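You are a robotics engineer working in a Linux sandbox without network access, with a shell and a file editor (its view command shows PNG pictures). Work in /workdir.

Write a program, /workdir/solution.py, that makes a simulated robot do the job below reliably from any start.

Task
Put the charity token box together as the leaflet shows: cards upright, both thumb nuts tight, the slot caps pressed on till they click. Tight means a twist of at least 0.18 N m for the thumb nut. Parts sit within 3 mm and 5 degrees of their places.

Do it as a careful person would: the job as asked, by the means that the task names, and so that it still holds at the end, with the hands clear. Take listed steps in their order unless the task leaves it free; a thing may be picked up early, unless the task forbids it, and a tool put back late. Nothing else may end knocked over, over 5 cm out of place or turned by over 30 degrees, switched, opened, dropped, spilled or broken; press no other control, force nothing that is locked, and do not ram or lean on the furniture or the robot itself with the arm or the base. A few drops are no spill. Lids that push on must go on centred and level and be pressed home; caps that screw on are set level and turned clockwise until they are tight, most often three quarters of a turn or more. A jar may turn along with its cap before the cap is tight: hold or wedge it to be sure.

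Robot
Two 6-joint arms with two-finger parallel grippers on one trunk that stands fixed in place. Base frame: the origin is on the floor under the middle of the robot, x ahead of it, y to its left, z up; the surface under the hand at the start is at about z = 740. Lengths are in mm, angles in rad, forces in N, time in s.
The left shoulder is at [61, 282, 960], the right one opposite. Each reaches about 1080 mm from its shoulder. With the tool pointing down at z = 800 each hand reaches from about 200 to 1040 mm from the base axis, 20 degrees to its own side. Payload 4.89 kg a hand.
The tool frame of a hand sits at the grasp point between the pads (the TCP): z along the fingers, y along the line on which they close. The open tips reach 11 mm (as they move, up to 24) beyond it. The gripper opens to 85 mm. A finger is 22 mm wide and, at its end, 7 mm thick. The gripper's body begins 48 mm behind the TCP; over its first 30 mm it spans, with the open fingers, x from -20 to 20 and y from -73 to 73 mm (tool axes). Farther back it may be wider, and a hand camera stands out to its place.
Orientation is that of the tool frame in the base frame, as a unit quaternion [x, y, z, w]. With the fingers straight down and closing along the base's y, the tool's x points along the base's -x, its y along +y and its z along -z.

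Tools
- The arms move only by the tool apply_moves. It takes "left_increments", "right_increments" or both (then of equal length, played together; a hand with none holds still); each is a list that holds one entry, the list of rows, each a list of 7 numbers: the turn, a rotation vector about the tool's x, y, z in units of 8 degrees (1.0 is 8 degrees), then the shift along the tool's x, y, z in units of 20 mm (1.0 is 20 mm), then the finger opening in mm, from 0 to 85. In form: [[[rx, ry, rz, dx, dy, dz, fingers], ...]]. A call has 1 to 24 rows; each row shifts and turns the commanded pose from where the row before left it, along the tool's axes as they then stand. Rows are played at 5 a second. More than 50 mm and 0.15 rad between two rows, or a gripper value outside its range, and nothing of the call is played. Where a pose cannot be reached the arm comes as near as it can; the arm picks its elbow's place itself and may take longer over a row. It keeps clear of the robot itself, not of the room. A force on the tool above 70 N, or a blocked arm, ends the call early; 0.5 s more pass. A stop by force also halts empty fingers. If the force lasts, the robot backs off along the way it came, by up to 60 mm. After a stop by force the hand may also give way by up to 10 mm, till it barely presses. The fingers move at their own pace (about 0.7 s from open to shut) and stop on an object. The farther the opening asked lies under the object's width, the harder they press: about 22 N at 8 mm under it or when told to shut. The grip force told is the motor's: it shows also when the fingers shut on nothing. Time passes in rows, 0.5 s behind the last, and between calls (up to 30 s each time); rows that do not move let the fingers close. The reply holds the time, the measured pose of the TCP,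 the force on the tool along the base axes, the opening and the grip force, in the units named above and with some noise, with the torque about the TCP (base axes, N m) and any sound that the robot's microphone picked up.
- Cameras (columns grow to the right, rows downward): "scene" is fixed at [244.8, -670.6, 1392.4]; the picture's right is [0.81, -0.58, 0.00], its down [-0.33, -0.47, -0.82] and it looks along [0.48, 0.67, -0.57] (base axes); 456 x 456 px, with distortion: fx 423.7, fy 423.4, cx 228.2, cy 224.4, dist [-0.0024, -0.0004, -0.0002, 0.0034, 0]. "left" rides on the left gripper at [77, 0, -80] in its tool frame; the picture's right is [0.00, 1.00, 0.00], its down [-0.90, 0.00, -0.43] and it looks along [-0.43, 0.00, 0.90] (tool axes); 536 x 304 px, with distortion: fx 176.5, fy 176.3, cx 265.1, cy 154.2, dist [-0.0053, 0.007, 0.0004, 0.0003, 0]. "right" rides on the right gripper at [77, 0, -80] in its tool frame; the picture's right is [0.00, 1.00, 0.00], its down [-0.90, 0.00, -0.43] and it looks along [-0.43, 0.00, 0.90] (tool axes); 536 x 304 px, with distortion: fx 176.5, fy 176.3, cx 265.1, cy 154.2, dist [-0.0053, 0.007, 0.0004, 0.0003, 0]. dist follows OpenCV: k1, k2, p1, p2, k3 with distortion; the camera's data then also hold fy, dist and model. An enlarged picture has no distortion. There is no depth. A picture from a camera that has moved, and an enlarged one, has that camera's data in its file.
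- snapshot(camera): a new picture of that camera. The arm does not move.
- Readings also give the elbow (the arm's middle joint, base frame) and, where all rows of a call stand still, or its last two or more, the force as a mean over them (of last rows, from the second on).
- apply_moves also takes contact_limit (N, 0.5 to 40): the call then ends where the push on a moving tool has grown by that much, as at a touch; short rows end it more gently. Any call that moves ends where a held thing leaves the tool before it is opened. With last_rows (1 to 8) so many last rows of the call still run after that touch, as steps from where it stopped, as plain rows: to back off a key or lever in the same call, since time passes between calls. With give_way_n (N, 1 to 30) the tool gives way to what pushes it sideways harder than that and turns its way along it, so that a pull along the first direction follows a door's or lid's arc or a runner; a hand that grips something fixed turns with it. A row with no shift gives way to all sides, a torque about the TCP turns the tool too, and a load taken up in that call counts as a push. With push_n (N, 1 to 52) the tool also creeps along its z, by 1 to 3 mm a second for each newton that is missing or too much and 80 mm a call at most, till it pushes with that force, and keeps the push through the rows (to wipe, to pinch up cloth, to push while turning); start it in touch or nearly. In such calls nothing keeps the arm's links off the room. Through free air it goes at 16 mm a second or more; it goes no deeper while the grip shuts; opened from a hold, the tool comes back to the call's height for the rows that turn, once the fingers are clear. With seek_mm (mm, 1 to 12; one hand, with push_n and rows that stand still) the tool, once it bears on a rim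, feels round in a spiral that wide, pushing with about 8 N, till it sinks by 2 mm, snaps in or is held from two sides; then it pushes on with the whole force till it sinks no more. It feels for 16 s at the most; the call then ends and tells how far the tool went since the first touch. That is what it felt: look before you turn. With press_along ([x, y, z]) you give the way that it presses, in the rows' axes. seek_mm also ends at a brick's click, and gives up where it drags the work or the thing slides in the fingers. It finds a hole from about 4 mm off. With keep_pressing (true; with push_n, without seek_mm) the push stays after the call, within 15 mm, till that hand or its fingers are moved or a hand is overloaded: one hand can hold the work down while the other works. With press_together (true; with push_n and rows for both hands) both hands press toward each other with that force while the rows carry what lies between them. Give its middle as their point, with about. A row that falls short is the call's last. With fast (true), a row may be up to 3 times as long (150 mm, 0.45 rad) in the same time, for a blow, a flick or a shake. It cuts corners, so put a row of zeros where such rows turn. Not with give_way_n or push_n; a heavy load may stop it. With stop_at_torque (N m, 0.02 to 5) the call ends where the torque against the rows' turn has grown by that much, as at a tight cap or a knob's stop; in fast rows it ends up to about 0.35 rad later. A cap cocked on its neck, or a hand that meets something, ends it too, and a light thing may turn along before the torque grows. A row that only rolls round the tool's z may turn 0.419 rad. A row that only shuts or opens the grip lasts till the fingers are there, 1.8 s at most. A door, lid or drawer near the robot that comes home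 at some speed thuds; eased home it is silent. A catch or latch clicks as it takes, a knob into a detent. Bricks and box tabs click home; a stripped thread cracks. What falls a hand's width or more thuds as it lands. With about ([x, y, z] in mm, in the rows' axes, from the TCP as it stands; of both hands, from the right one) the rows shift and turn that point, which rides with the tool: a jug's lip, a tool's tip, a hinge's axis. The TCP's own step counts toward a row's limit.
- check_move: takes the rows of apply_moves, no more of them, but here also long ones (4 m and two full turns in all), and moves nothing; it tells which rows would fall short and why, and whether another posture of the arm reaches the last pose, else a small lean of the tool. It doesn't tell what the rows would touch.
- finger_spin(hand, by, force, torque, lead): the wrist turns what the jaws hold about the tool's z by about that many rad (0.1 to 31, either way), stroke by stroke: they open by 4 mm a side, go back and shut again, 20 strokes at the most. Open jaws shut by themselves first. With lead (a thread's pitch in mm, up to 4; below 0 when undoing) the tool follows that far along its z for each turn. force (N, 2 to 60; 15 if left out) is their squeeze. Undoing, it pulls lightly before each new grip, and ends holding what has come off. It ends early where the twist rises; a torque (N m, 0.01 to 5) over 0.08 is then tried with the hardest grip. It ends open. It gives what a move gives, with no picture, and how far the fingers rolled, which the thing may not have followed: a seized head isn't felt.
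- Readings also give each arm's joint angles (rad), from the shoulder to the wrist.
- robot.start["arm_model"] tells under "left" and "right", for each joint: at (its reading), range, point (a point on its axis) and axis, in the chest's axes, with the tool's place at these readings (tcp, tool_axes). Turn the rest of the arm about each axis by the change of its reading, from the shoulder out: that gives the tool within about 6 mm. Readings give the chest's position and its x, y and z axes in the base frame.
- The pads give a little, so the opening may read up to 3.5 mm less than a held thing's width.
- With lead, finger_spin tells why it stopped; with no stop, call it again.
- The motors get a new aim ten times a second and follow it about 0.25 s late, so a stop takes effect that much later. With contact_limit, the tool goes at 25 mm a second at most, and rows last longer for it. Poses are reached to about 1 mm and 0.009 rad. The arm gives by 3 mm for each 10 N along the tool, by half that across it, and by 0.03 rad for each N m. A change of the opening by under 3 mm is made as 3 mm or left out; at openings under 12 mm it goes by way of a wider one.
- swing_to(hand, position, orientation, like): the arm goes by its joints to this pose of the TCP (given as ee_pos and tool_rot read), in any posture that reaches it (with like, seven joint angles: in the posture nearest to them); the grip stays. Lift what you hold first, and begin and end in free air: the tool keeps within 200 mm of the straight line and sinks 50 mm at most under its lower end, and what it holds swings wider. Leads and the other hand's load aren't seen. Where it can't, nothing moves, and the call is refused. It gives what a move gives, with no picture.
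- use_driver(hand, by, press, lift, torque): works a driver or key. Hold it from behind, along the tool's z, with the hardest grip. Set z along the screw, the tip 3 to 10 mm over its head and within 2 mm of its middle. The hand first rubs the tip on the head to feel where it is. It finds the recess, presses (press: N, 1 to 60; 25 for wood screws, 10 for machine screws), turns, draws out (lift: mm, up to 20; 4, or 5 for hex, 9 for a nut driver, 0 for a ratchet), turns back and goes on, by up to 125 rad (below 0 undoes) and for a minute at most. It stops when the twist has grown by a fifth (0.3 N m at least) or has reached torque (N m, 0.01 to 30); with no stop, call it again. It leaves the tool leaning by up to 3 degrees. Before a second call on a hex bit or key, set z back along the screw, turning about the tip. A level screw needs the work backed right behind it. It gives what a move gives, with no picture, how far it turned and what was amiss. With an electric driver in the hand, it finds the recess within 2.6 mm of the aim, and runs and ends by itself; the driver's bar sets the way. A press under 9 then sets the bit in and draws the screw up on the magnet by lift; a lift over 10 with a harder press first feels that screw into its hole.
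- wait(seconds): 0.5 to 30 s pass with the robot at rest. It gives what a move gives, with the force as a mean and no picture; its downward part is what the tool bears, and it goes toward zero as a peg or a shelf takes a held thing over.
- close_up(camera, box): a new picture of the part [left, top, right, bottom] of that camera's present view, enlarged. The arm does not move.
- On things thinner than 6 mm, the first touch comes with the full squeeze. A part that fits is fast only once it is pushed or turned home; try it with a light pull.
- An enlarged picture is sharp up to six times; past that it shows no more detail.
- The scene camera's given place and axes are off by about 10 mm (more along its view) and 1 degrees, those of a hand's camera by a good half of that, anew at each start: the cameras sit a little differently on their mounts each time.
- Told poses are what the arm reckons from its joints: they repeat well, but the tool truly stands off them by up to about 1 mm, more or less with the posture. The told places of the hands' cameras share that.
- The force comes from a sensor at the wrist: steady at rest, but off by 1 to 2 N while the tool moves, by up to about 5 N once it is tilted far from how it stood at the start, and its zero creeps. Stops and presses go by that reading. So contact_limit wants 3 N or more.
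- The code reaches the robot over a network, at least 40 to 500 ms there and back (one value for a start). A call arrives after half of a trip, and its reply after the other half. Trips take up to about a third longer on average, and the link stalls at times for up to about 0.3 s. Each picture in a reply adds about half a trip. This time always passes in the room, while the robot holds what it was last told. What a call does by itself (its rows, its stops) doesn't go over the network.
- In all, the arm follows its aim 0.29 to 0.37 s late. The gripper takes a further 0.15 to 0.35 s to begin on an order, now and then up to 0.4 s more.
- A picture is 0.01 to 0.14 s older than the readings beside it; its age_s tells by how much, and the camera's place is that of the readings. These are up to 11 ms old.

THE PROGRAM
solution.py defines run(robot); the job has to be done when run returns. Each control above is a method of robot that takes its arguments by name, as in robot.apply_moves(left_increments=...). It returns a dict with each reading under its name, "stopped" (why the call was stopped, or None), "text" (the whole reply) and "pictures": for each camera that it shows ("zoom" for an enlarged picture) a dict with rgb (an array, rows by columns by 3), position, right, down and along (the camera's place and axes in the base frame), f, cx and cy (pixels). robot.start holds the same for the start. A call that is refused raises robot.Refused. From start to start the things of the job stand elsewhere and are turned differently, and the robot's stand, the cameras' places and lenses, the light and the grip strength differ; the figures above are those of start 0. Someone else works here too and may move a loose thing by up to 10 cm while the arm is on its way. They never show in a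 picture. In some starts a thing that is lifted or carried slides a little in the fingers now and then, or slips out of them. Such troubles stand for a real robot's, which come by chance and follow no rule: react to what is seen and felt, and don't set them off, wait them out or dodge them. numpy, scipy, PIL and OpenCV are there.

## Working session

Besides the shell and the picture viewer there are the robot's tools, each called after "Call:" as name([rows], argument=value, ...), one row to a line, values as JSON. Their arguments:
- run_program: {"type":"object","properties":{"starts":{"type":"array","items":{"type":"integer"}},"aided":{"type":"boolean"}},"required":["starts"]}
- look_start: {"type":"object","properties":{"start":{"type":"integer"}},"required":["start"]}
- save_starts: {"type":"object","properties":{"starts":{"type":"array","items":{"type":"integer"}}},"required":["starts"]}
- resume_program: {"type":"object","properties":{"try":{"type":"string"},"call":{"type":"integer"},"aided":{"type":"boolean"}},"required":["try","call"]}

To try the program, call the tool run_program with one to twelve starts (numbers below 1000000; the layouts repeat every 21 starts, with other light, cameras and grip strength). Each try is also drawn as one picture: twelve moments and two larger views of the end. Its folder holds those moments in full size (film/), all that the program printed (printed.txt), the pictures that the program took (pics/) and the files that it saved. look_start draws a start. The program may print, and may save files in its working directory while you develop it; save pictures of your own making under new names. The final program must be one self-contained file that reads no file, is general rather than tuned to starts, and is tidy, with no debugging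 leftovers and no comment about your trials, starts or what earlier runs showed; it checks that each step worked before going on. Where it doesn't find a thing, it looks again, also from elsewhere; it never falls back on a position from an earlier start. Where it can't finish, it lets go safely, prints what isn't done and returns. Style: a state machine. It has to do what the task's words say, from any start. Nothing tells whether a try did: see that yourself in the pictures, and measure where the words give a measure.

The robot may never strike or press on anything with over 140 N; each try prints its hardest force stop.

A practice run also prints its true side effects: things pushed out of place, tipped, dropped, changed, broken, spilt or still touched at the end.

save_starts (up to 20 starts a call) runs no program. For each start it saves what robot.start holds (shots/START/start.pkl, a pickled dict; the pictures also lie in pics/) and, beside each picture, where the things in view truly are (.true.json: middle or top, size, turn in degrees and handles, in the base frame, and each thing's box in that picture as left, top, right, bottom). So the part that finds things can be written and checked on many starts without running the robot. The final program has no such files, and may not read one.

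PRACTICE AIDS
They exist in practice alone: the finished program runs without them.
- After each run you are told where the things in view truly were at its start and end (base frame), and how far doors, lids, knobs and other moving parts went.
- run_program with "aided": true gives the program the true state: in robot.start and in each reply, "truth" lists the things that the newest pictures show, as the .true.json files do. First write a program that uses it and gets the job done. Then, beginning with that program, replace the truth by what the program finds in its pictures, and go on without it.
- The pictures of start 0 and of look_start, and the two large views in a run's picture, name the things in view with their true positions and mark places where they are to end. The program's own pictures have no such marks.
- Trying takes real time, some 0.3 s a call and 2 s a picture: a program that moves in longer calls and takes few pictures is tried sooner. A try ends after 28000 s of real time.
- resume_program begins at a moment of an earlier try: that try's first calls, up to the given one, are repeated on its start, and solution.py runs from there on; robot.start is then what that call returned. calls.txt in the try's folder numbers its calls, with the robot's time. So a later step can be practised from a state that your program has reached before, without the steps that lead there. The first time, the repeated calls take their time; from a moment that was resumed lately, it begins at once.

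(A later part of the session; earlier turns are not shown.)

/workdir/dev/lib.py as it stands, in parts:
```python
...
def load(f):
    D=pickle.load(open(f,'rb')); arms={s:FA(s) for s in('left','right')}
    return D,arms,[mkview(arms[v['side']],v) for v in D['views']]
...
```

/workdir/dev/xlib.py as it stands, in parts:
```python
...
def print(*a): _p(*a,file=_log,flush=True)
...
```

View /workdir/start0/pics/000_scene.png

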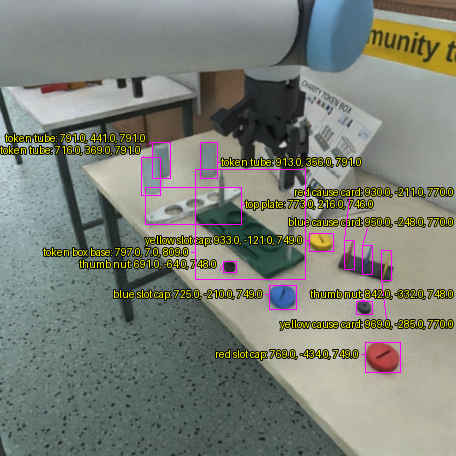

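```bash
cd /workdir; grep -n "" runs/017_start0/log.txt | sed -n 1,60p | cut -c1-260
```

```text
1:  [survey] #0 t=0.0
2:  [calibrate] #18 t=27.4
3:    fit BASE green #30 sup=0.93 at=[797.7    7.65 740.12] d=[-2.3  -4.35  0.12] r=[ 0.   -0.    0.14] TRUE-est=[-0.7 -0.6 -0.6] yaw-0.1 tilt0 mount [-3.17 -0.56 -1.11] [-7.92 -5.32  8.31]
4:    fit BASE green #30 sup=0.93 at=[797.7    7.65 740.12] d=[ 0.   -0.    0.12] r=[ 0. -0. -0.] TRUE-est=[-0.7 -0.6 -0.6] yaw-0.1 tilt0 mount [-3.17 -0.56 -1.11] [-7.93 -5.35  8.33]
5:    fit BASE green #43 sup=0.93 at=[797.37   7.05 740.06] d=[-0.33 -0.6   0.06] r=[-0.    0.   -0.07] TRUE-est=[-0.4 -0.1 -0.6] yaw-0.1 tilt0 mount [-2.15 -0.84 -8.49] [14.67 -2.05  5.52]
6:    fit BASE green #43 sup=0.93 at=[797.37   7.05 740.06] d=[-0.    0.    0.06] r=[-0.  0. -0.] TRUE-est=[-0.4 -0.1 -0.6] yaw-0.1 tilt0 mount [-2.15 -0.81 -8.49] [14.75 -2.05  5.54]
7:  [take_stock] #43 t=77.3
8:== blue card from [ 950.29 -247.89  745.  ] right lean 0 w 4 cost 15 cpu 0.1
9:  [locate] #43 t=77.3
10:  [pick] #46 t=98.5
11:    fit CARD blue #48 sup=0.91 at=[ 950.59 -248.22  745.  ] d=[ 0.46  0.08 -0.  ] r=[0.   0.   0.22] TRUE-est=[-0.6  0.2  0. ] yaw0.1 tilt0
12:    #50 apply_moves t=105.4 ['contact_limit'] p=[950.1, -249.2, 794.1] F=[0.1, -0.3, 0.2] T=[0.05, 0.02, 0.02] op=22.0 
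13:  [carry] #51 t=106.9
14:    fit BASE green #53 sup=0.97 at=[797.73   7.13 740.  ] d=[ 0.16 -0.34  0.  ] r=[ 0.    0.   -0.06] TRUE-est=[-0.7 -0.1 -0.5] yaw-0.1 tilt0
15:  [insert] #54 t=114.8
16:    fit CARD blue #55 sup=0.97 at=[754.37  75.6  782.34] d=[ 0.18 -0.75  0.06] r=[ 0.24  0.18 -0.33] TRUE-est=[-0.3 -0.5  0.7] yaw-1.0 tilt0
17:    fit BASE green #55 sup=0.79 at=[797.8    7.13 740.01] d=[0.07 0.   0.01] r=[ 0.   -0.    0.19] TRUE-est=[-0.8 -0.1 -0.5] yaw-0.2 tilt0
18:    #58 apply_moves t=120.4 ['contact_limit'] p=[754.1, 75.6, 806.2] F=[0.1, -0.4, 1.3] T=[0.06, 0.0, 0.01] op=3.8 stopped in row 8 (right hand): TOUCH
19:  [check] #59 t=121.6
20:    fit CARD blue #62 sup=0.95 at=[753.54  73.52 756.15] d=[ 0.02 -1.42 -1.66] r=[-0.62 -0.15 -0.34] TRUE-est=[0.5 0.2 1.8] yaw0.1 tilt0
21:== yellow card from [ 969.56 -285.39  745.  ] right lean 5 w 4 cost 14 cpu 0.1
22:  [locate] #62 t=124.7
23:  [pick] #64 t=129.8
24:    fit CARD yellow #66 sup=0.88 at=[ 970.3  -285.58  745.  ] d=[ 0.11 -0.16 -0.  ] r=[0.   0.   0.13] TRUE-est=[-0.3 -0.4  0. ] yaw0.1 tilt0
25:    #68 apply_moves t=136.6 ['contact_limit'] p=[969.2, -286.8, 794.1] F=[-0.2, -0.2, 0.2] T=[0.05, -0.05, 0.01] op=22.4 
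26:  [carry] #69 t=138.2
27:    fit BASE green #71 sup=0.97 at=[797.41   7.84 740.01] d=[-0.4   0.71 -0.  ] r=[-0.   -0.   -0.08] TRUE-est=[-0.4 -0.8 -0.5] yaw-0.2 tilt0
28:  [insert] #72 t=144.3
29:    fit CARD yellow #73 sup=1.00 at=[755.47   6.07 782.1 ] d=[ 1.95 -0.61  0.82] r=[ 0.04  1.42 -0.52] TRUE-est=[-0.4  0.3 -3.1] yaw-0.4 tilt1
30:    fit BASE green #73 sup=0.93 at=[797.97   7.84 740.01] d=[0.56 0.   0.  ] r=[ 0.   -0.   -0.02] TRUE-est=[-1.  -0.8 -0.5] yaw-0.1 tilt0
31:    #76 apply_moves t=148.7 ['contact_limit'] p=[753.9, 6.2, 820.2] F=[-0.1, 0.2, 0.9] T=[0.01, -0.06, 0.01] op=3.8 stopped in row 3 (right hand): TOUCH
32:  [insert] #77 t=149.7
33:    fit CARD yellow #78 sup=1.00 at=[753.21   8.41 777.81] d=[-0.32 -0.1   0.43] r=[-0.05 -0.08 -0.12] TRUE-est=[-0.3  0.4 -2.8] yaw-0.5 tilt2
34:    fit BASE green #78 sup=0.94 at=[797.97   7.84 740.01] d=[ 0.  0. -0.] r=[ 0.    0.   -0.08] TRUE-est=[-1.  -0.8 -0.5] yaw-0.1 tilt0
35:    #81 apply_moves t=153.8 ['contact_limit'] p=[754.5, 6.8, 820.3] F=[-0.7, 0.0, 1.4] T=[0.02, -0.11, 0.01] op=3.8 stopped in row 3 (right hand): TOUCH
36:  [insert] #82 t=154.8
37:    fit CARD yellow #83 sup=1.00 at=[753.12   7.58 778.49] d=[0.47 0.25 0.08] r=[-0.15  0.46  0.07] TRUE-est=[-0.2  0.2 -2.5] yaw-0.9 tilt2
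38:    fit BASE green #83 sup=0.96 at=[798.01   7.84 740.01] d=[0.04 0.   0.  ] r=[-0.   -0.    0.03] TRUE-est=[-1.  -0.8 -0.5] yaw-0.1 tilt0
39:    #86 apply_moves t=158.9 ['contact_limit'] p=[753.8, 7.3, 819.9] F=[-0.4, -0.2, 1.5] T=[0.05, -0.07, 0.02] op=3.8 stopped in row 3 (right hand): TOUCH
40:  [insert] #87 t=160.0
41:    fit CARD yellow #88 sup=1.00 at=[754.21   7.37 778.77] d=[-0.13  0.01  0.25] r=[-0.15  0.14 -0.03] TRUE-est=[-0.2  0.6 -2.8] yaw-1.1 tilt3
42:    fit BASE green #88 sup=0.96 at=[798.     7.84 740.02] d=[-0. -0.  0.] r=[-0.   -0.   -0.03] TRUE-est=[-1.  -0.8 -0.5] yaw-0.1 tilt0
43:    #91 apply_moves t=164.2 ['contact_limit'] p=[753.3, 6.1, 819.7] F=[0.5, -0.4, 1.4] T=[0.07, 0.0, 0.02] op=3.8 stopped in row 4 (right hand): TOUCH
44:  [insert] #92 t=165.3
45:    fit CARD yellow #93 sup=1.00 at=[753.79   7.9  778.02] d=[-0.26 -0.17  0.58] r=[ 0.03  0.   -0.17] TRUE-est=[ 0.3  0.1 -2. ] yaw-1.3 tilt3
46:    fit BASE green #93 sup=0.96 at=[798.04   7.84 740.02] d=[0.03 0.   0.  ] r=[-0. -0. -0.] TRUE-est=[-1.  -0.8 -0.5] yaw-0.1 tilt0
47:    #96 apply_moves t=169.3 ['contact_limit'] p=[753.7, 5.9, 819.5] F=[-0.6, 0.0, 0.6] T=[-0.01, -0.08, 0.01] op=3.8 stopped in row 3 (right hand): TOUCH
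48:  [insert] #97 t=170.4
49:    fit CARD yellow #98 sup=1.00 at=[754.27   8.18 779.28] d=[-0.27  0.12  0.08] r=[ 0.02 -0.46  0.13] TRUE-est=[-0.2 -0.  -2.3] yaw-1.0 tilt3
50:    fit BASE green #98 sup=0.93 at=[798.31   7.84 740.03] d=[0.27 0.   0.01] r=[-0. -0. -0.] TRUE-est=[-1.3 -0.8 -0.5] yaw-0.1 tilt0
51:    #101 apply_moves t=174.8 ['contact_limit'] p=[753.9, 5.6, 819.5] F=[-0.6, -0.4, 0.6] T=[-0.01, -0.11, 0.02] op=3.8 stopped in row 4 (right hand): TOUCH
52:  [insert] #102 t=175.8
53:    fit CARD yellow #103 sup=1.00 at=[754.67   8.54 778.57] d=[-0.08  0.2   0.1 ] r=[-0.04  0.05  0.2 ] TRUE-est=[ 0.2  0.4 -1.6] yaw-0.9 tilt2
54:    fit BASE green #103 sup=0.93 at=[797.98   7.84 740.04] d=[-0.33 -0.    0.01] r=[-0.   -0.    0.03] TRUE-est=[-1.  -0.8 -0.5] yaw-0.1 tilt0
55:    #106 apply_moves t=180.2 ['contact_limit'] p=[753.8, 5.6, 819.4] F=[-0.5, 0.0, 0.1] T=[-0.02, -0.1, 0.0] op=3.8 stopped in row 4 (right hand): TOUCH
56:  [insert] #107 t=181.2
57:    fit CARD yellow #108 sup=1.00 at=[754.25   8.92 778.3 ] d=[ 0.03 -0.05  0.38] r=[-0.02  0.24 -0.06] TRUE-est=[-0.3  0.1 -1.3] yaw-0.5 tilt3
58:    fit BASE green #108 sup=0.93 at=[797.94   7.84 740.04] d=[-0.04 -0.   -0.  ] r=[-0.    0.   -0.02] TRUE-est=[-0.9 -0.8 -0.5] yaw-0.1 tilt0
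59:    #111 apply_moves t=186.4 ['contact_limit'] p=[753.3, 5.2, 812.2] F=[-0.3, -0.3, 0.2] T=[0.04, -0.08, 0.01] op=3.8 stopped in row 8 (right hand): TOUCH
60:  [check] #112 t=187.9
```

```bash
cd /workdir; grep -E "^==|^END|^COST" runs/017_start7/log.txt | cut -c1-260; grep -A32 "== left thumb" runs/017_start7/log.txt | cut -c1-420
```

```text
== blue card from [ 824.91 -300.37  745.01] right lean 0 w 4 cost 14 cpu 0.1
== yellow card from [ 807.05 -338.5   745.  ] right lean 0 w 4 cost 8 cpu 0.1
== red card from [ 843.52 -262.62  745.  ] right lean 10 w 4 cost 23 cpu 0.1
== RELAY CAP red to [ 700. -280.] from [1012.59  -36.7   740.  ] right lean 30 w 57 cost 48 cpu 1.5
== tube behind the red card from [710.48  25.69 740.01] right lean 0 w 50 cost 8 cpu 1.6
== tube behind the yellow card from [814.4  391.21 740.  ] left lean 10 w 50 cost 18 cpu 1.2
== RELAY TUBE clear to [700. -40.] from [1046.38  293.22  740.  ] left lean 20 w 50 cost 30 cpu 1.4
== tube behind the blue card from [699.92 -40.07 740.  ] left lean 0 w 50 cost 11 cpu 1.3
== top plate from [843.   192.98 740.06] left lean 20 w 61 cost 56 cpu 0.1
== left thumb nut from [ 695.28 -125.57  740.  ] left lean 0 w 27.5 cost 20 cpu 0.5
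== RELAY NUT black to [ 700. -100.] from [ 932.55 -173.42  740.  ] right lean 25 w 27.5 cost 49 cpu 0.7
== right thumb nut from [700.11 -99.96 740.  ] right lean 0 w 27.5 cost 19 cpu 0.3
== blue cap from [ 697.33 -506.1   740.  ] right lean 5 w 57 cost 14 cpu 0.2
== yellow cap from [ 901.65 -526.53  740.  ] right lean 0 w 57 cost 9 cpu 0.2
== red cap from [ 703.33 -280.23  740.  ] right lean 0 w 57 cost 8 cpu 0.3
END t=846.2 calls=319 views=89 real=1426 cpu=29 undone=[]
COST {'apply_moves': [220, 531, 490], 'close_up': [89, 159, 0], 'finger_spin': [6, 660, 338], 'apply_moves+seek_mm': [1, 20, 6], 'apply_moves+right_increments': [3, 15, 6]}
== left thumb nut from [ 695.28 -125.57  740.  ] left lean 0 w 27.5 cost 20 cpu 0.5
  [locate] #195 t=321.2
  [pick] #197 t=325.1
    fit NUT black #199 sup=1.00 at=[ 695.54 -125.97  740.  ] d=[ 0.3 -0.2  0. ] r=[0.   0.   3.12] TRUE-est=[-0.5 -0.  -0.5] yaw-0.0 tilt0
    #201 apply_moves t=330.9 ['contact_limit'] p=[696.4, -126.2, 766.1] F=[-0.2, -0.2, -0.1] T=[0.03, -0.01, -0.01] op=45.2 
  [carry] #202 t=332.5
    fit PLATE white #204 sup=0.91 at=[855.26 -60.85 856.02] d=[0.07 0.22 0.  ] r=[ 0.    0.   -0.04] TRUE-est=[-0.3 -0.2 -0. ] yaw0.3 tilt0
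  [insert] #205 t=337.2
    fit NUT black #206 sup=1.00 at=[870.72  73.87 895.65] d=[ 0.14  0.68 -0.25] r=[0.   1.5  0.03] TRUE-est=[-0.9  0.2 -0.2] yaw-0.0 tilt0
    fit PLATE white #206 sup=0.88 at=[855.63 -61.27 856.02] d=[ 0.37 -0.42  0.01] r=[ 0.   -0.    0.02] TRUE-est=[-0.6  0.3 -0. ] yaw0.3 tilt0
    #209 apply_moves t=341.8 ['contact_limit'] p=[869.9, 72.0, 900.2] F=[-2.6, -1.2, 0.5] T=[0.02, 0.01, 0.02] op=26.8 stopped in row 6 (left hand): TOUCH
  [tighten] #209 t=341.8
    #210 finger_spin t=409.6 ['hand', 'by', 'force', 'torque', 'lead'] p=[868.8, 71.7, 895.7] F=[-0.1, 0.1, 0.3] T=[-0.01, 0.0, -0.02] op=40.8 fingers rolled: 18.151 | strokes: 7
    #211 finger_spin t=475.4 ['hand', 'by', 'force', 'torque', 'lead'] p=[868.8, 72.6, 892.4] F=[0.0, 0.0, 0.0] T=[0.04, 0.03, -0.03] op=40.8 fingers rolled: 15.708 | strokes: 6
    #212 finger_spin t=513.1 ['hand', 'by', 'force', 'torque', 'lead'] p=[869.5, 72.6, 892.0] F=[-0.2, -0.1, 0.2] T=[0.03, -0.01, -0.02] op=39.6 fingers rolled: 4.381 | strokes: 4 | stopped: the twist at the wrist rose to the torque asked for
  [check] #212 t=513.1
    fit NUT black #215 sup=0.97 at=[868.52  73.01 869.32] d=[-1.94  0.09  1.29] r=[0.51 1.26 0.08] TRUE-est=[ 0.3  0.1 -1.8] yaw0.0 tilt0
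== RELAY NUT black to [ 700. -100.] from [ 932.55 -173.42  740.  ] right lean 25 w 27.5 cost 49 cpu 0.7
  [locate] #215 t=516.4
  [pick] #218 t=525.7
    fit NUT black #220 sup=0.95 at=[ 933.27 -174.32  740.  ] d=[0. 0. 0.] r=[ 0.   -0.   -1.67] TRUE-est=[-0.3 -0.7 -0.5] yaw0.0 tilt0
    #222 apply_moves t=532.0 ['contact_limit'] p=[936.0, -182.2, 769.3] F=[-0.4, 0.5, 0.5] T=[-0.05, -0.01, 0.0] op=45.2 
  [set_down] #223 t=533.5
    fit NUT black #225 sup=0.63 at=[700.52 -99.86 765.34] d=[-1.05 -0.39 -1.23] r=[ 0.04 -2.75 -0.  ] TRUE-est=[-1.1 -0.1 -0.8] yaw0.0 tilt0
    #227 apply_moves t=542.1 ['contact_limit'] p=[693.0, -102.0, 769.7] F=[-0.4, 0.1, 0.5] T=[0.02, -0.06, 0.02] op=27.9 stopped in row 8 (right hand): TOUCH
== right thumb nut from [700.11 -99.96 740.  ] right lean 0 w 27.5 cost 19 cpu 0.3
  [locate] #228 t=543.4
  [pick] #230 t=546.3
    fit NUT black #232 sup=0.97 at=[700.04 -99.91 740.  ] d=[-0.04  0.02  0.  ] r=[-0.    0.    3.73] TRUE-est=[-1.  -0.1 -0.5] yaw0.0 tilt0
    #234 apply_moves t=552.0 ['contact_limit'] p=[699.7, -100.4, 766.1] F=[-0.4, -0.8, 0.2] T=[0.13, -0.08, 0.0] op=45.2 
  [carry] #235 t=553.6
    fit PLATE white #237 sup=0.78 at=[854.59 -60.86 856.03] d=[-1.04  0.41  0.  ] r=[-0.    0.   -0.54] TRUE-est=[-0.6 -1.1 -0. ] yaw-0.2 tilt0
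  [insert] #238 t=558.3
```

```bash
cd /workdir; cat dev/x7.py; cat dev/d2.py; cat dev/b1.py; grep -n -B3 -A12 "MOVED\|UNSEEN" runs/017_start11/log.txt | cut -c1-200 | head -50
```

```text
# ---- experiment: drop things and look at them
def _exp(self):
    seed = int(abs(self.link.reading['left_ee_pos'][0] * 10 + self.link.reading['right_ee_pos'][1] * 1000)); rng = np.random.default_rng(seed)
    self.survey(); self.calibrate(); self.take_stock()
    parts = list(self.parts); order = [0, 1, 2, 7, 8, 9, 10, 11, 3, 4, 6]
    for i in order:
        part = parts[i]
        if not part.pose: continue
        S = part.shape; P = Planner(self.arms, self.relief(part), part)
        flip = S in (NUT, CAP) and rng.random() < 0.7
        best = None
        for (arm, hold), c in P.picks.items():
            c = c + (-2.5 * abs(np.degrees(LEANS))[:, None] if flip else 0)
            l, y = np.unravel_index(np.argmin(c), c.shape)
            if not best or c[l, y] < best[0]: best = (c[l, y], arm, hold, l, y)
        if not best: continue
        _, arm, hold, l, y = best
        self.plan = Plan(0, arm, part, hold, grips(S, hold)[0][l][y], Pose(), Pose())
        if self.locate().__name__ == 'search' or self.pick().__name__ == 'search': continue
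        key = {'CARD': part.colour + ' cause', 'CAP': part.colour + ' slot', 'TUBE': 'tube', 'NUT': 'nut', 'PLATE': 'plate'}[_NAMES[S]]
        others = [q.pose.p for q in parts if q.shape is S and q is not part and q.pose]
        mode = rng.choice(['lift', 'lift', 'spot', 'box']) if S is CARD else rng.choice(['spot', 'spot', 'spot', 'box']) if S is not PLATE else rng.choice(['lift', 'box'])
        if flip: mode = 'spot'
        if mode == 'lift':
            arm.move(arm.pose.raised(20)); arm.move(arm.pose.shifted([*rng.normal(0, 6, 2), rng.uniform(5, 90)]).turned(rng.normal(0, .1, 3)))
        else:
            spots = free_spots(TUBE, P.relief, self.table)
            at = spots[rng.integers(min(len(spots), 15))].p if mode == 'spot' else self.base.pose([rng.uniform(-160, 160), rng.uniform(-80, 30), 0])
            tilt = turn([0, (np.sign(LEANS[l]) * deg(rng.uniform(45, 75)) if flip else deg(rng.choice([-1, 1]) * rng.uniform(30, 45)) if S is TUBE else 0), 0])
            R = spin(arm.bearing(at) + (0 if flip else rng.uniform(-2, 2))) @ tilt @ turn(rng.normal(0, .1, 3)) @ DOWN
            arm.travel(arm.aloft(Pose(at, R)))
        at = (arm.pose @ self.held).p
        arm.grip(hold.width + 14); self.held, arm.load = None, NOTHING; arm.grip(85)
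        at = np.array([at[0], at[1], TABLE]); _S['state'] = f'wide {i} {mode}'
        self.view_from(arm, at, 400)
        T = [t for t in _S['truth'] if key in t['name'] and (S not in (TUBE, NUT) or all(np.linalg.norm((o - t['centre'])[:2]) > 8 for o in others))]
        if not T: _log('  LOST', key, mode); part.pose = None; continue
        t = min(T, key=lambda t: np.linalg.norm(at - t['centre'])); c = np.array(t['centre'])
        _log(f"  DROP {key} {mode} flip={flip} lean {np.degrees(LEANS[l]):.0f} moved {np.linalg.norm((c - at)[:2]):.0f} z {c[2]} tilt {t['tilt']} size {t['size']}")
        _S['state'] = ('drop', i, _NAMES[S], part.colour, t)
        for roll in (-130, -45, 45, 130):
            self.view_from(arm, c, 290, deg(roll), 0, c + prism(circle(180 if S is PLATE else 85), 0))
        part.pose = Pose([c[0], c[1], TABLE])
Job.run = _exp
import sys; sys.path.insert(0,'/workdir/dev')
from lib import *
ims=[]; rng=np.random.default_rng(1)
for k,d in enumerate(drops(sys.argv[1] if len(sys.argv)>1 else 'runs/018_*')):
    S=getattr(sol,d['shape']); c=np.array(d['t']['centre']); t0=time.time()
    pose,s=find_fallen(d['views'],S,d['colour'],np.r_[c[:2]+rng.normal(0,7,2),TABLE])
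    e=pose(S.middle)-c; bad=np.linalg.norm(e)>2 or abs(np.degrees(pose.tilt)-d['t']['tilt'])>4 or s<.6
    if bad or S is CARD: print(k,d['shape'],f"sup {s:.2f}",e.round(1),f"tilt {np.degrees(pose.tilt):.0f}/{d['t']['tilt']} yaw {np.degrees(pose.yaw):.0f}/{d['t']['yaw']} {time.time()-t0:.1f}s",'BAD'*int(bad))
    if bad or S is CARD:
        v=d['views'][1]; im=draw(v,[(S,d['colour'],pose)])
        a,b=np.int32(v.project(pose([S.middle,2*S.middle]))); cv2.circle(im,tuple(b),4,(255,255,255),-1)
        u,w=np.meshgrid(np.linspace(-1,1,190),np.linspace(-1,1,190))
        ims.append(sample(im,v.project(c)+np.dstack([u,w])*(160 if S is PLATE else 60)*v.scale(c)))
sheet(ims,'view/d2.png',8)
import sys; sys.path.insert(0,'/workdir/dev')
from lib import *
ims=[]
def mk(c): return Shape(BASE.outline,FLOOR,c)
G=(-1.2,-1.2,-1.2)
slots=[Contour(prism(oblong(51.7,5.3,x,CARD_LINE),RIM),face=1,tint=G) for x in ROW.values()]
rings=[Contour(prism(circle(25.8,x,TUBE_LINE),RIM),face=1,tint=G) for x in ROW.values()]
R=[]
for run in('017_start0','017_start1','017_start4','017_start9','017_start10','016_start26'):
    D,arms,views=load(f'runs/{run}/data.pkl')
    for s,(p,R_) in D['mounts'].items(): arms[s].mount=Pose(p,R_)
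    B=[f for f in D['fits'] if f['shape']=='BASE']; ref=[f for f in B if f['state']=='calibrate'][-1]; ref=Pose(*ref['pose'])
    if abs(wrap(ref.yaw+np.pi/2))>1: ref=ref@Pose(R=spin(np.pi))
    last=None
    for i,f in enumerate(D['fits']):
        if f['shape']=='BASE' and f['state']=='insert':
            h=D['fits'][i-1]
            if (h['shape'],h['colour'])==last and h['shape']=='CARD': continue
            last=(h['shape'],h['colour'])
            v=views[f['views'][0]].without([Pose(*h['pose'])(getattr(sol,h['shape']).corners)])
            o=[]
            for S in(BASE,mk(slots),mk(rings),mk(BASE.contours+slots+rings)):
                pose,s=fit([v],S,'green',ref,2,(2,2,.05,1e-4,1e-4,1e-3)); o.append(np.r_[(ref.inverse()@pose).p[:2],s])
            R.append(o)
            if h['shape']=='CARD': print(run[-7:],h['shape'],v.arm.side[0],*o)
            if len(ims)<4 and len(R)%5==1: ims.append(np.uint8(255*(draw(v,[(S,'green',pose)],1.5)/255)**.7))
sheet(ims,'view/b1.png',2)
127-  [pick] #208 t=510.0
128-    fit NUT black #210 sup=0.00 at=[963.25 -46.63 740.  ] d=[0. 0. 0.] r=[0. 0. 0.] TRUE-est=[-24.3 -50.4  -0.5] yaw-0.0 tilt0
129-  [search] #210 t=513.5
130:    MOVED NUT black [963.25 -46.63 740.  ] -> [ 919.36 -136.38  740.  ] tilt 0 TRUE-est=[ 0.6  0.4 -0.5] yaw-0.0 tilt0
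131-    TRUTH [('thumb nut', [833.0, 161.0, 876.0], -46.0, 0), ('thumb nut', [920.0, -136.0, 748.0], 107.0, 0)]
132-== right thumb nut from [ 919.36 -136.38  740.  ] right lean 0 w 27.5 cost 26 cpu 0.1
133-  [locate] #217 t=527.0
134-  [pick] #219 t=530.7
135-    fit NUT black #221 sup=1.00 at=[ 920.36 -135.88  740.  ] d=[1.28 0.22 0.  ] r=[-0.   -0.    0.75] TRUE-est=[-0.4 -0.1 -0.5] yaw-0.0 tilt0
136-    #223 apply_moves t=536.3 ['contact_limit'] p=[920.2, -135.5, 767.7] F=[0.3, -0.4, 1.5] T=[0.03, 0.0, 0.01] op=45.1 
137-  [carry] #224 t=537.8
138-    fit PLATE white #226 sup=0.77 at=[833.36  26.15 855.98] d=[-0.99 -0.04 -0.  ] r=[ 0.    0.   -0.12] TRUE-est=[ 0.6 -0.1  0. ] yaw-0.2 tilt0
139-  [insert] #227 t=545.4
140-    fit NUT black #228 sup=1.00 at=[ 834.82 -109.3   894.36] d=[ 0.03 -0.88  0.34] r=[ 0.04  1.   -0.04] TRUE-est=[0.1 0.3 0.1] yaw-0.0 tilt0
141-    fit PLATE white #228 sup=0.82 at=[833.41  25.57 855.98] d=[ 0.05 -0.58  0.  ] r=[0.   0.   0.01] TRUE-est=[0.6 0.4 0. ] yaw-0.2 tilt0
142-    #231 apply_moves t=549.8 ['contact_limit'] p=[833.5, -109.6, 901.5] F=[0.6, -0.9, 1.4] T=[0.09, 0.08, 0.02] op=28.1 stopped in row 7 (right hand): TOUCH
```

```bash
cd /workdir; python3 - <<'P'
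import re,glob,collections,numpy as np
S=collections.defaultdict(list)
for f in glob.glob('runs/01[567]*/log.txt'):
    st=cur=None
    for l in open(f):
        if l.startswith('=='): cur=[w for w in ('RELAY','tube','card','plate','nut','cap') if w in l][0]
        m=re.match(r'  \[(\w+)\]',l)
        if m: st=m[1]
        m=re.match(r'\s+fit (\w+) \w+ #\d+ sup=([\d.]+) at=\[.*?\] d=\[(.*?)\] r=\[(.*?)\](?: TRUE-est=\[(.*?)\])?',l)
        if m and cur: S[st,cur,m[1]].append((float(m[2]),np.linalg.norm(np.array(m[3].split(),float)),np.linalg.norm(np.array(m[4].split(),float)),np.linalg.norm(np.array((m[5] or '0').split(),float)[:2])))
np.set_printoptions(precision=2,suppress=True)
for k in sorted(S):
    a=np.array(S[k]); print(k,len(a),'sup',np.percentile(a[:,0],[0,10,50]),'d',np.percentile(a[:,1],[50,90,100]),'r',np.percentile(a[:,2],[50,100]),'err',np.percentile(a[:,3],[50,100]))
P
```

```text
('carry', 'cap', 'PLATE') 18 sup [0.45 0.59 0.83] d [0.68 1.3  2.34] r [0.24 0.71] err [1.08 4.36]
('carry', 'card', 'BASE') 42 sup [0.93 0.94 0.96] d [0.39 0.81 1.17] r [0.04 0.28] err [0.75 1.3 ]
('carry', 'nut', 'PLATE') 14 sup [0.74 0.76 0.78] d [0.56 1.08 2.11] r [0.12 0.54] err [0.57 1.25]
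('carry', 'plate', 'BASE') 12 sup [0.38 0.38 0.46] d [0.56 1.21 1.26] r [0.09 0.19] err [0.81 1.91]
('carry', 'tube', 'BASE') 36 sup [0.77 0.81 0.96] d [0.48 0.89 1.33] r [0.06 0.16] err [0.59 1.64]
('check', 'cap', 'CAP') 18 sup [0.92 0.97 1.  ] d [0.81 1.7  4.  ] r [0.54 2.4 ] err [1.   1.39]
('check', 'card', 'CARD') 40 sup [0.61 0.76 0.94] d [1.22 2.2  3.12] r [0.69 2.92] err [1.   2.34]
('check', 'nut', 'NUT') 13 sup [0.94 0.97 0.97] d [1.51 2.11 2.33] r [1.31 2.1 ] err [0.81 1.79]
('check', 'plate', 'PLATE') 8 sup [0.87 0.91 0.96] d [0.57 1.18 2.27] r [0.46 0.84] err [0.41 0.85]
('check', 'tube', 'TUBE') 36 sup [0.4  0.44 0.52] d [0.85 1.48 2.12] r [0.5  1.41] err [0.78 1.88]
('insert', 'cap', 'CAP') 20 sup [0.91 0.94 1.  ] d [0.77 1.64 2.47] r [0.54 1.78] err [1.19 2.01]
('insert', 'cap', 'PLATE') 20 sup [0.02 0.37 0.5 ] d [0.27 0.4  0.57] r [0.06 0.29] err [1.04 4.39]
('insert', 'card', 'BASE') 70 sup [0.64 0.73 0.82] d [0.22 0.52 0.75] r [0.03 0.19] err [0.81 1.53]
('insert', 'card', 'CARD') 70 sup [0.65 0.78 1.  ] d [0.57 1.02 5.09] r [0.43 2.05] err [0.51 3.8 ]
('insert', 'nut', 'NUT') 23 sup [0.95 1.   1.  ] d [0.64 1.02 1.74] r [0.69 1.5 ] err [0.85 1.44]
('insert', 'nut', 'PLATE') 23 sup [0.59 0.68 0.77] d [0.3  0.58 0.63] r [0.04 0.13] err [0.92 1.52]
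('insert', 'plate', 'PLATE') 8 sup [0.75 0.75 0.82] d [0.6  1.38 1.66] r [0.18 0.84] err [0.41 1.22]
('insert', 'tube', 'BASE') 36 sup [0.27 0.34 0.73] d [0.25 0.55 0.89] r [0.04 0.13] err [0.71 1.7 ]
('insert', 'tube', 'TUBE') 36 sup [0.4 0.5 0.6] d [0.94 1.43 4.09] r [0.39 1.97] err [0.67 1.79]
('pick', 'RELAY', 'CAP') 4 sup [0.77 0.8  0.94] d [0.45 0.94 1.14] r [0.49 1.31] err [1.35 2.02]
('pick', 'RELAY', 'NUT') 5 sup [0.   0.38 0.98] d [0.66 0.93 1.03] r [1.87 5.12] err [ 0.76 55.95]
('pick', 'RELAY', 'PLATE') 5 sup [0.97 0.97 0.99] d [0.58 0.67 0.7 ] r [0.07 0.09] err [0.57 0.99]
('pick', 'RELAY', 'TUBE') 4 sup [0.95 0.96 0.98] d [0.39 0.4  0.4 ] r [ 3.54 12.55] err [0.44 1.06]
('pick', 'cap', 'CAP') 18 sup [0.98 0.99 1.  ] d [0.53 1.06 1.33] r [0.57 1.72] err [0.9  1.92]
('pick', 'card', 'CARD') 44 sup [0.66 0.72 0.93] d [0.59 1.36 4.19] r [0.23 0.92] err [0.73 1.86]
('pick', 'nut', 'NUT') 14 sup [0.83 0.98 1.  ] d [0.52 0.9  1.3 ] r [ 3.84 17.29] err [0.52 1.13]
('pick', 'plate', 'PLATE') 12 sup [0.94 0.98 0.99] d [0.36 0.49 0.53] r [0.03 0.08] err [0.46 1.21]
('pick', 'tube', 'TUBE') 36 sup [0.7  0.81 0.93] d [0.31 0.52 0.99] r [ 2.25 11.53] err [0.5  1.43]
('set_down', 'RELAY', 'CAP') 4 sup [0.65 0.67 0.76] d [1.92 3.04 3.36] r [0.68 2.6 ] err [2.43 4.  ]
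('set_down', 'RELAY', 'NUT') 3 sup [0.51 0.53 0.63] d [1.2  1.57 1.66] r [2.75 6.52] err [1.1  1.33]
('set_down', 'RELAY', 'PLATE') 5 sup [0.73 0.75 0.79] d [0.62 0.68 0.71] r [0.21 0.23] err [0.78 1.53]
('set_down', 'RELAY', 'TUBE') 4 sup [0.81 0.83 0.87] d [0.56 0.81 0.9 ] r [0.54 1.19] err [0.66 0.81]
```

```bash
cd /workdir; for f in runs/01[567]*/log.txt; do if grep -q "fit PLATE.*TRUE-est=\[ *-\?[0-9.]* *-\?[34]\.\|fit PLATE.*TRUE-est=\[ *-\?[34]\." $f; then echo $f; grep -E "^==|fit PLATE|finger_spin" $f | tail -32 | cut -c1-190; fi; done; python3 - <<'P'
import json,glob
import numpy as np
out=[]
for s in range(20):
    T={}
    for f in glob.glob(f'/workdir/shots/{s}/pics/*.true.json')+glob.glob(f'/workdir/shots/{s}/*.true.json'):
        d=json.load(open(f)); d=d if isinstance(d,list) else d.get('things',d)
        for t in d: T[t['name']]=t
    b=T.get('token box base'); c=[T[k] for k in T if 'cause' in k]
    out.append((s,b and (b['centre'][:2],b['yaw']),c and c[0]['centre'][:2]))
print(out)
P
```

```text
runs/017_start2/log.txt
== tube behind the yellow card from [800.17 422.73 740.  ] left lean 0 w 50 cost 8 cpu 1.5
== tube behind the blue card from [857.25 510.19 740.  ] left lean 0 w 50 cost 8 cpu 1.2
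== RELAY PLATE white to [660. 440.] from [753.74 312.16 739.95] left lean 0 w 20 cost 43 cpu 0.5
    fit PLATE white #162 sup=0.98 at=[754.03 312.16 739.94] d=[ 0.51 -0.27 -0.  ] r=[-0.    0.    0.07] TRUE-est=[-0.  -0.2  0.1] yaw0.2 tilt0
    fit PLATE white #167 sup=0.77 at=[659.51 440.54 764.36] d=[0.43 0.43 0.21] r=[ 0.14  0.12 -0.09] TRUE-est=[ 0.5 -0.5  0.6] yaw-0.1 tilt0
== top plate from [659.93 439.54 740.  ] left lean 15 w 61 cost 47 cpu 0.1
    fit PLATE white #174 sup=0.99 at=[660.56 440.06 739.99] d=[ 0.24 -0.15 -0.01] r=[0.   0.   0.04] TRUE-est=[ 0.4 -0.1  0. ] yaw-0.2 tilt0
    fit PLATE white #182 sup=0.90 at=[814.12 117.96 897.2 ] d=[ 0.99 -0.41 -0.66] r=[ 0.   -0.84 -0.06] TRUE-est=[-0.1 -0.  -1.2] yaw0.1 tilt0
    fit PLATE white #189 sup=0.94 at=[813.71 117.45 855.68] d=[-0.16  0.61 -0.34] r=[-0.3   0.78  0.06] TRUE-est=[ 0.2 -0.5  0.3] yaw-0.0 tilt0
== left thumb nut from [ 702.24 -212.55  740.  ] left lean 0 w 27.5 cost 20 cpu 0.4
    fit PLATE white #198 sup=0.77 at=[813.78 117.43 856.01] d=[-0.09  0.58 -0.  ] r=[ 0.   -0.    0.18] TRUE-est=[ 0.2 -0.4 -0. ] yaw-0.2 tilt0
    fit PLATE white #200 sup=0.92 at=[813.69 117.56 856.01] d=[-0.09  0.13 -0.  ] r=[ 0.    0.   -0.13] TRUE-est=[ 0.3 -0.6 -0. ] yaw-0.0 tilt0
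    #204 finger_spin t=436.8 ['hand', 'by', 'force', 'torque', 'lead'] p=[799.6, 251.7, 896.6] F=[-0.6, -0.2, 0.4] T=[0.04, -0.07, 0.01] op=41.4 fingers rolled: 18.151 | strokes: 7
    #205 finger_spin t=501.6 ['hand', 'by', 'force', 'torque', 'lead'] p=[800.2, 250.4, 893.9] F=[-0.3, 0.1, 0.5] T=[-0.01, -0.02, -0.02] op=40.7 fingers rolled: 15.708 | strokes: 6
    #206 finger_spin t=538.6 ['hand', 'by', 'force', 'torque', 'lead'] p=[799.7, 251.8, 892.9] F=[-0.6, -0.2, 0.6] T=[0.06, -0.07, 0.0] op=40.3 fingers rolled: 3.962 | strokes: 4 | stopped: 
== RELAY NUT black to [680. -40.] from [933.76  -9.21 740.  ] right lean 25 w 27.5 cost 41 cpu 0.4
== right thumb nut from [680.46 -39.87 740.  ] right lean 0 w 27.5 cost 19 cpu 0.4
    fit PLATE white #231 sup=0.84 at=[813.59 117.49 856.01] d=[-0.1  -0.07 -0.  ] r=[0.   0.   0.11] TRUE-est=[ 0.4 -0.5 -0. ] yaw-0.1 tilt0
    fit PLATE white #233 sup=0.68 at=[813.17 117.54 856.02] d=[-0.42  0.05  0.  ] r=[ 0.   -0.   -0.05] TRUE-est=[ 0.8 -0.5 -0. ] yaw-0.1 tilt0
    #238 finger_spin t=666.1 ['hand', 'by', 'force', 'torque', 'lead'] p=[829.2, -17.0, 896.8] F=[0.8, -0.2, 0.5] T=[0.02, 0.12, 0.01] op=40.7 fingers rolled: 18.326 | strokes: 7
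    #239 finger_spin t=730.0 ['hand', 'by', 'force', 'torque', 'lead'] p=[829.0, -17.2, 894.3] F=[0.3, -0.1, 0.8] T=[0.0, 0.06, 0.01] op=40.3 fingers rolled: 15.708 | strokes: 6
    #240 finger_spin t=764.9 ['hand', 'by', 'force', 'torque', 'lead'] p=[829.3, -17.1, 893.3] F=[0.2, -0.4, 0.4] T=[0.05, 0.04, 0.0] op=40.7 fingers rolled: 3.526 | strokes: 4 | stopped: th
== blue cap from [ 908.08 -308.1   740.  ] right lean 15 w 57 cost 31 cpu 0.2
    fit PLATE white #252 sup=0.80 at=[813.11 117.4  856.02] d=[-0.06 -0.13 -0.  ] r=[ 0.    0.   -0.23] TRUE-est=[ 0.9 -0.4 -0. ] yaw0.1 tilt0
    fit PLATE white #254 sup=0.71 at=[813.02 116.85 856.02] d=[-0.09 -0.55  0.  ] r=[-0.   -0.    0.29] TRUE-est=[ 1.   0.1 -0. ] yaw-0.1 tilt0
== yellow cap from [683.32  74.8  740.  ] left lean 0 w 57 cost 15 cpu 0.4
    fit PLATE white #276 sup=0.87 at=[812.03 117.69 856.02] d=[-0.99  0.84  0.  ] r=[ 0.   -0.   -0.44] TRUE-est=[ 2.  -0.7 -0. ] yaw0.3 tilt0
    fit PLATE white #278 sup=0.27 at=[811.79 117.6  856.02] d=[-0.23 -0.09  0.  ] r=[-0.   -0.    0.19] TRUE-est=[ 2.2 -0.6 -0. ] yaw0.1 tilt0
== red cap from [ 807.27 -129.67  739.99] right lean 0 w 57 cost 11 cpu 0.2
    fit PLATE white #300 sup=0.45 at=[810.29 119.26 856.02] d=[-1.74  1.56  0.  ] r=[ 0.   -0.   -0.42] TRUE-est=[ 3.7 -2.3 -0. ] yaw0.7 tilt0
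    fit PLATE white #302 sup=0.02 at=[810.2  119.24 856.02] d=[-0.09 -0.02 -0.  ] r=[ 0.   -0.   -0.01] TRUE-est=[ 3.8 -2.2 -0. ] yaw0.7 tilt0
COST {'apply_moves': [218, 567, 548], 'close_up': [87, 166, 0], 'finger_spin': [6, 715, 336], 'apply_moves+seek_mm': [2, 59, 17], 'apply_moves+right_increments': [2, 11, 4], 'apply_moves+pus
[(0, ([797.0, 7.0], -90.0), [950.0, -248.0]), (1, ([819.0, 48.0], -97.0), [842.0, -199.0]), (2, ([797.0, 115.0], -84.0), [917.0, -129.0]), (3, None, [846.0, -315.0]), (4, ([790.0, -33.0], -89.0), [912.0, -317.0]), (5, ([831.0, 208.0], -85.0), [859.0, -71.0]), (6, ([793.0, 44.0], -92.0), [863.0, -187.0]), (7, None, [825.0, -302.0]), (8, ([856.0, 95.0], -93.0), [892.0, -199.0]), (9, None, [831.0, -261.0]), (10, None, [825.0, -77.0]), (11, None, [833.0, -213.0]), (12, ([789.0, -15.0], -97.0), [752.0, -255.0]), (13, None, [890.0, -172.0]), (14, ([794.0, 54.0], -96.0), [830.0, -193.0]), (15, None, [918.0, -288.0]), (16, ([786.0, 11.0], -87.0), [828.0, -223.0]), (17, ([826.0, 18.0], -95.0), [780.0, -281.0]), (18, ([821.0, -27.0], -89.0), [790.0, -255.0]), (19, ([820.0, 59.0], -96.0), [938.0, -193.0])]
```

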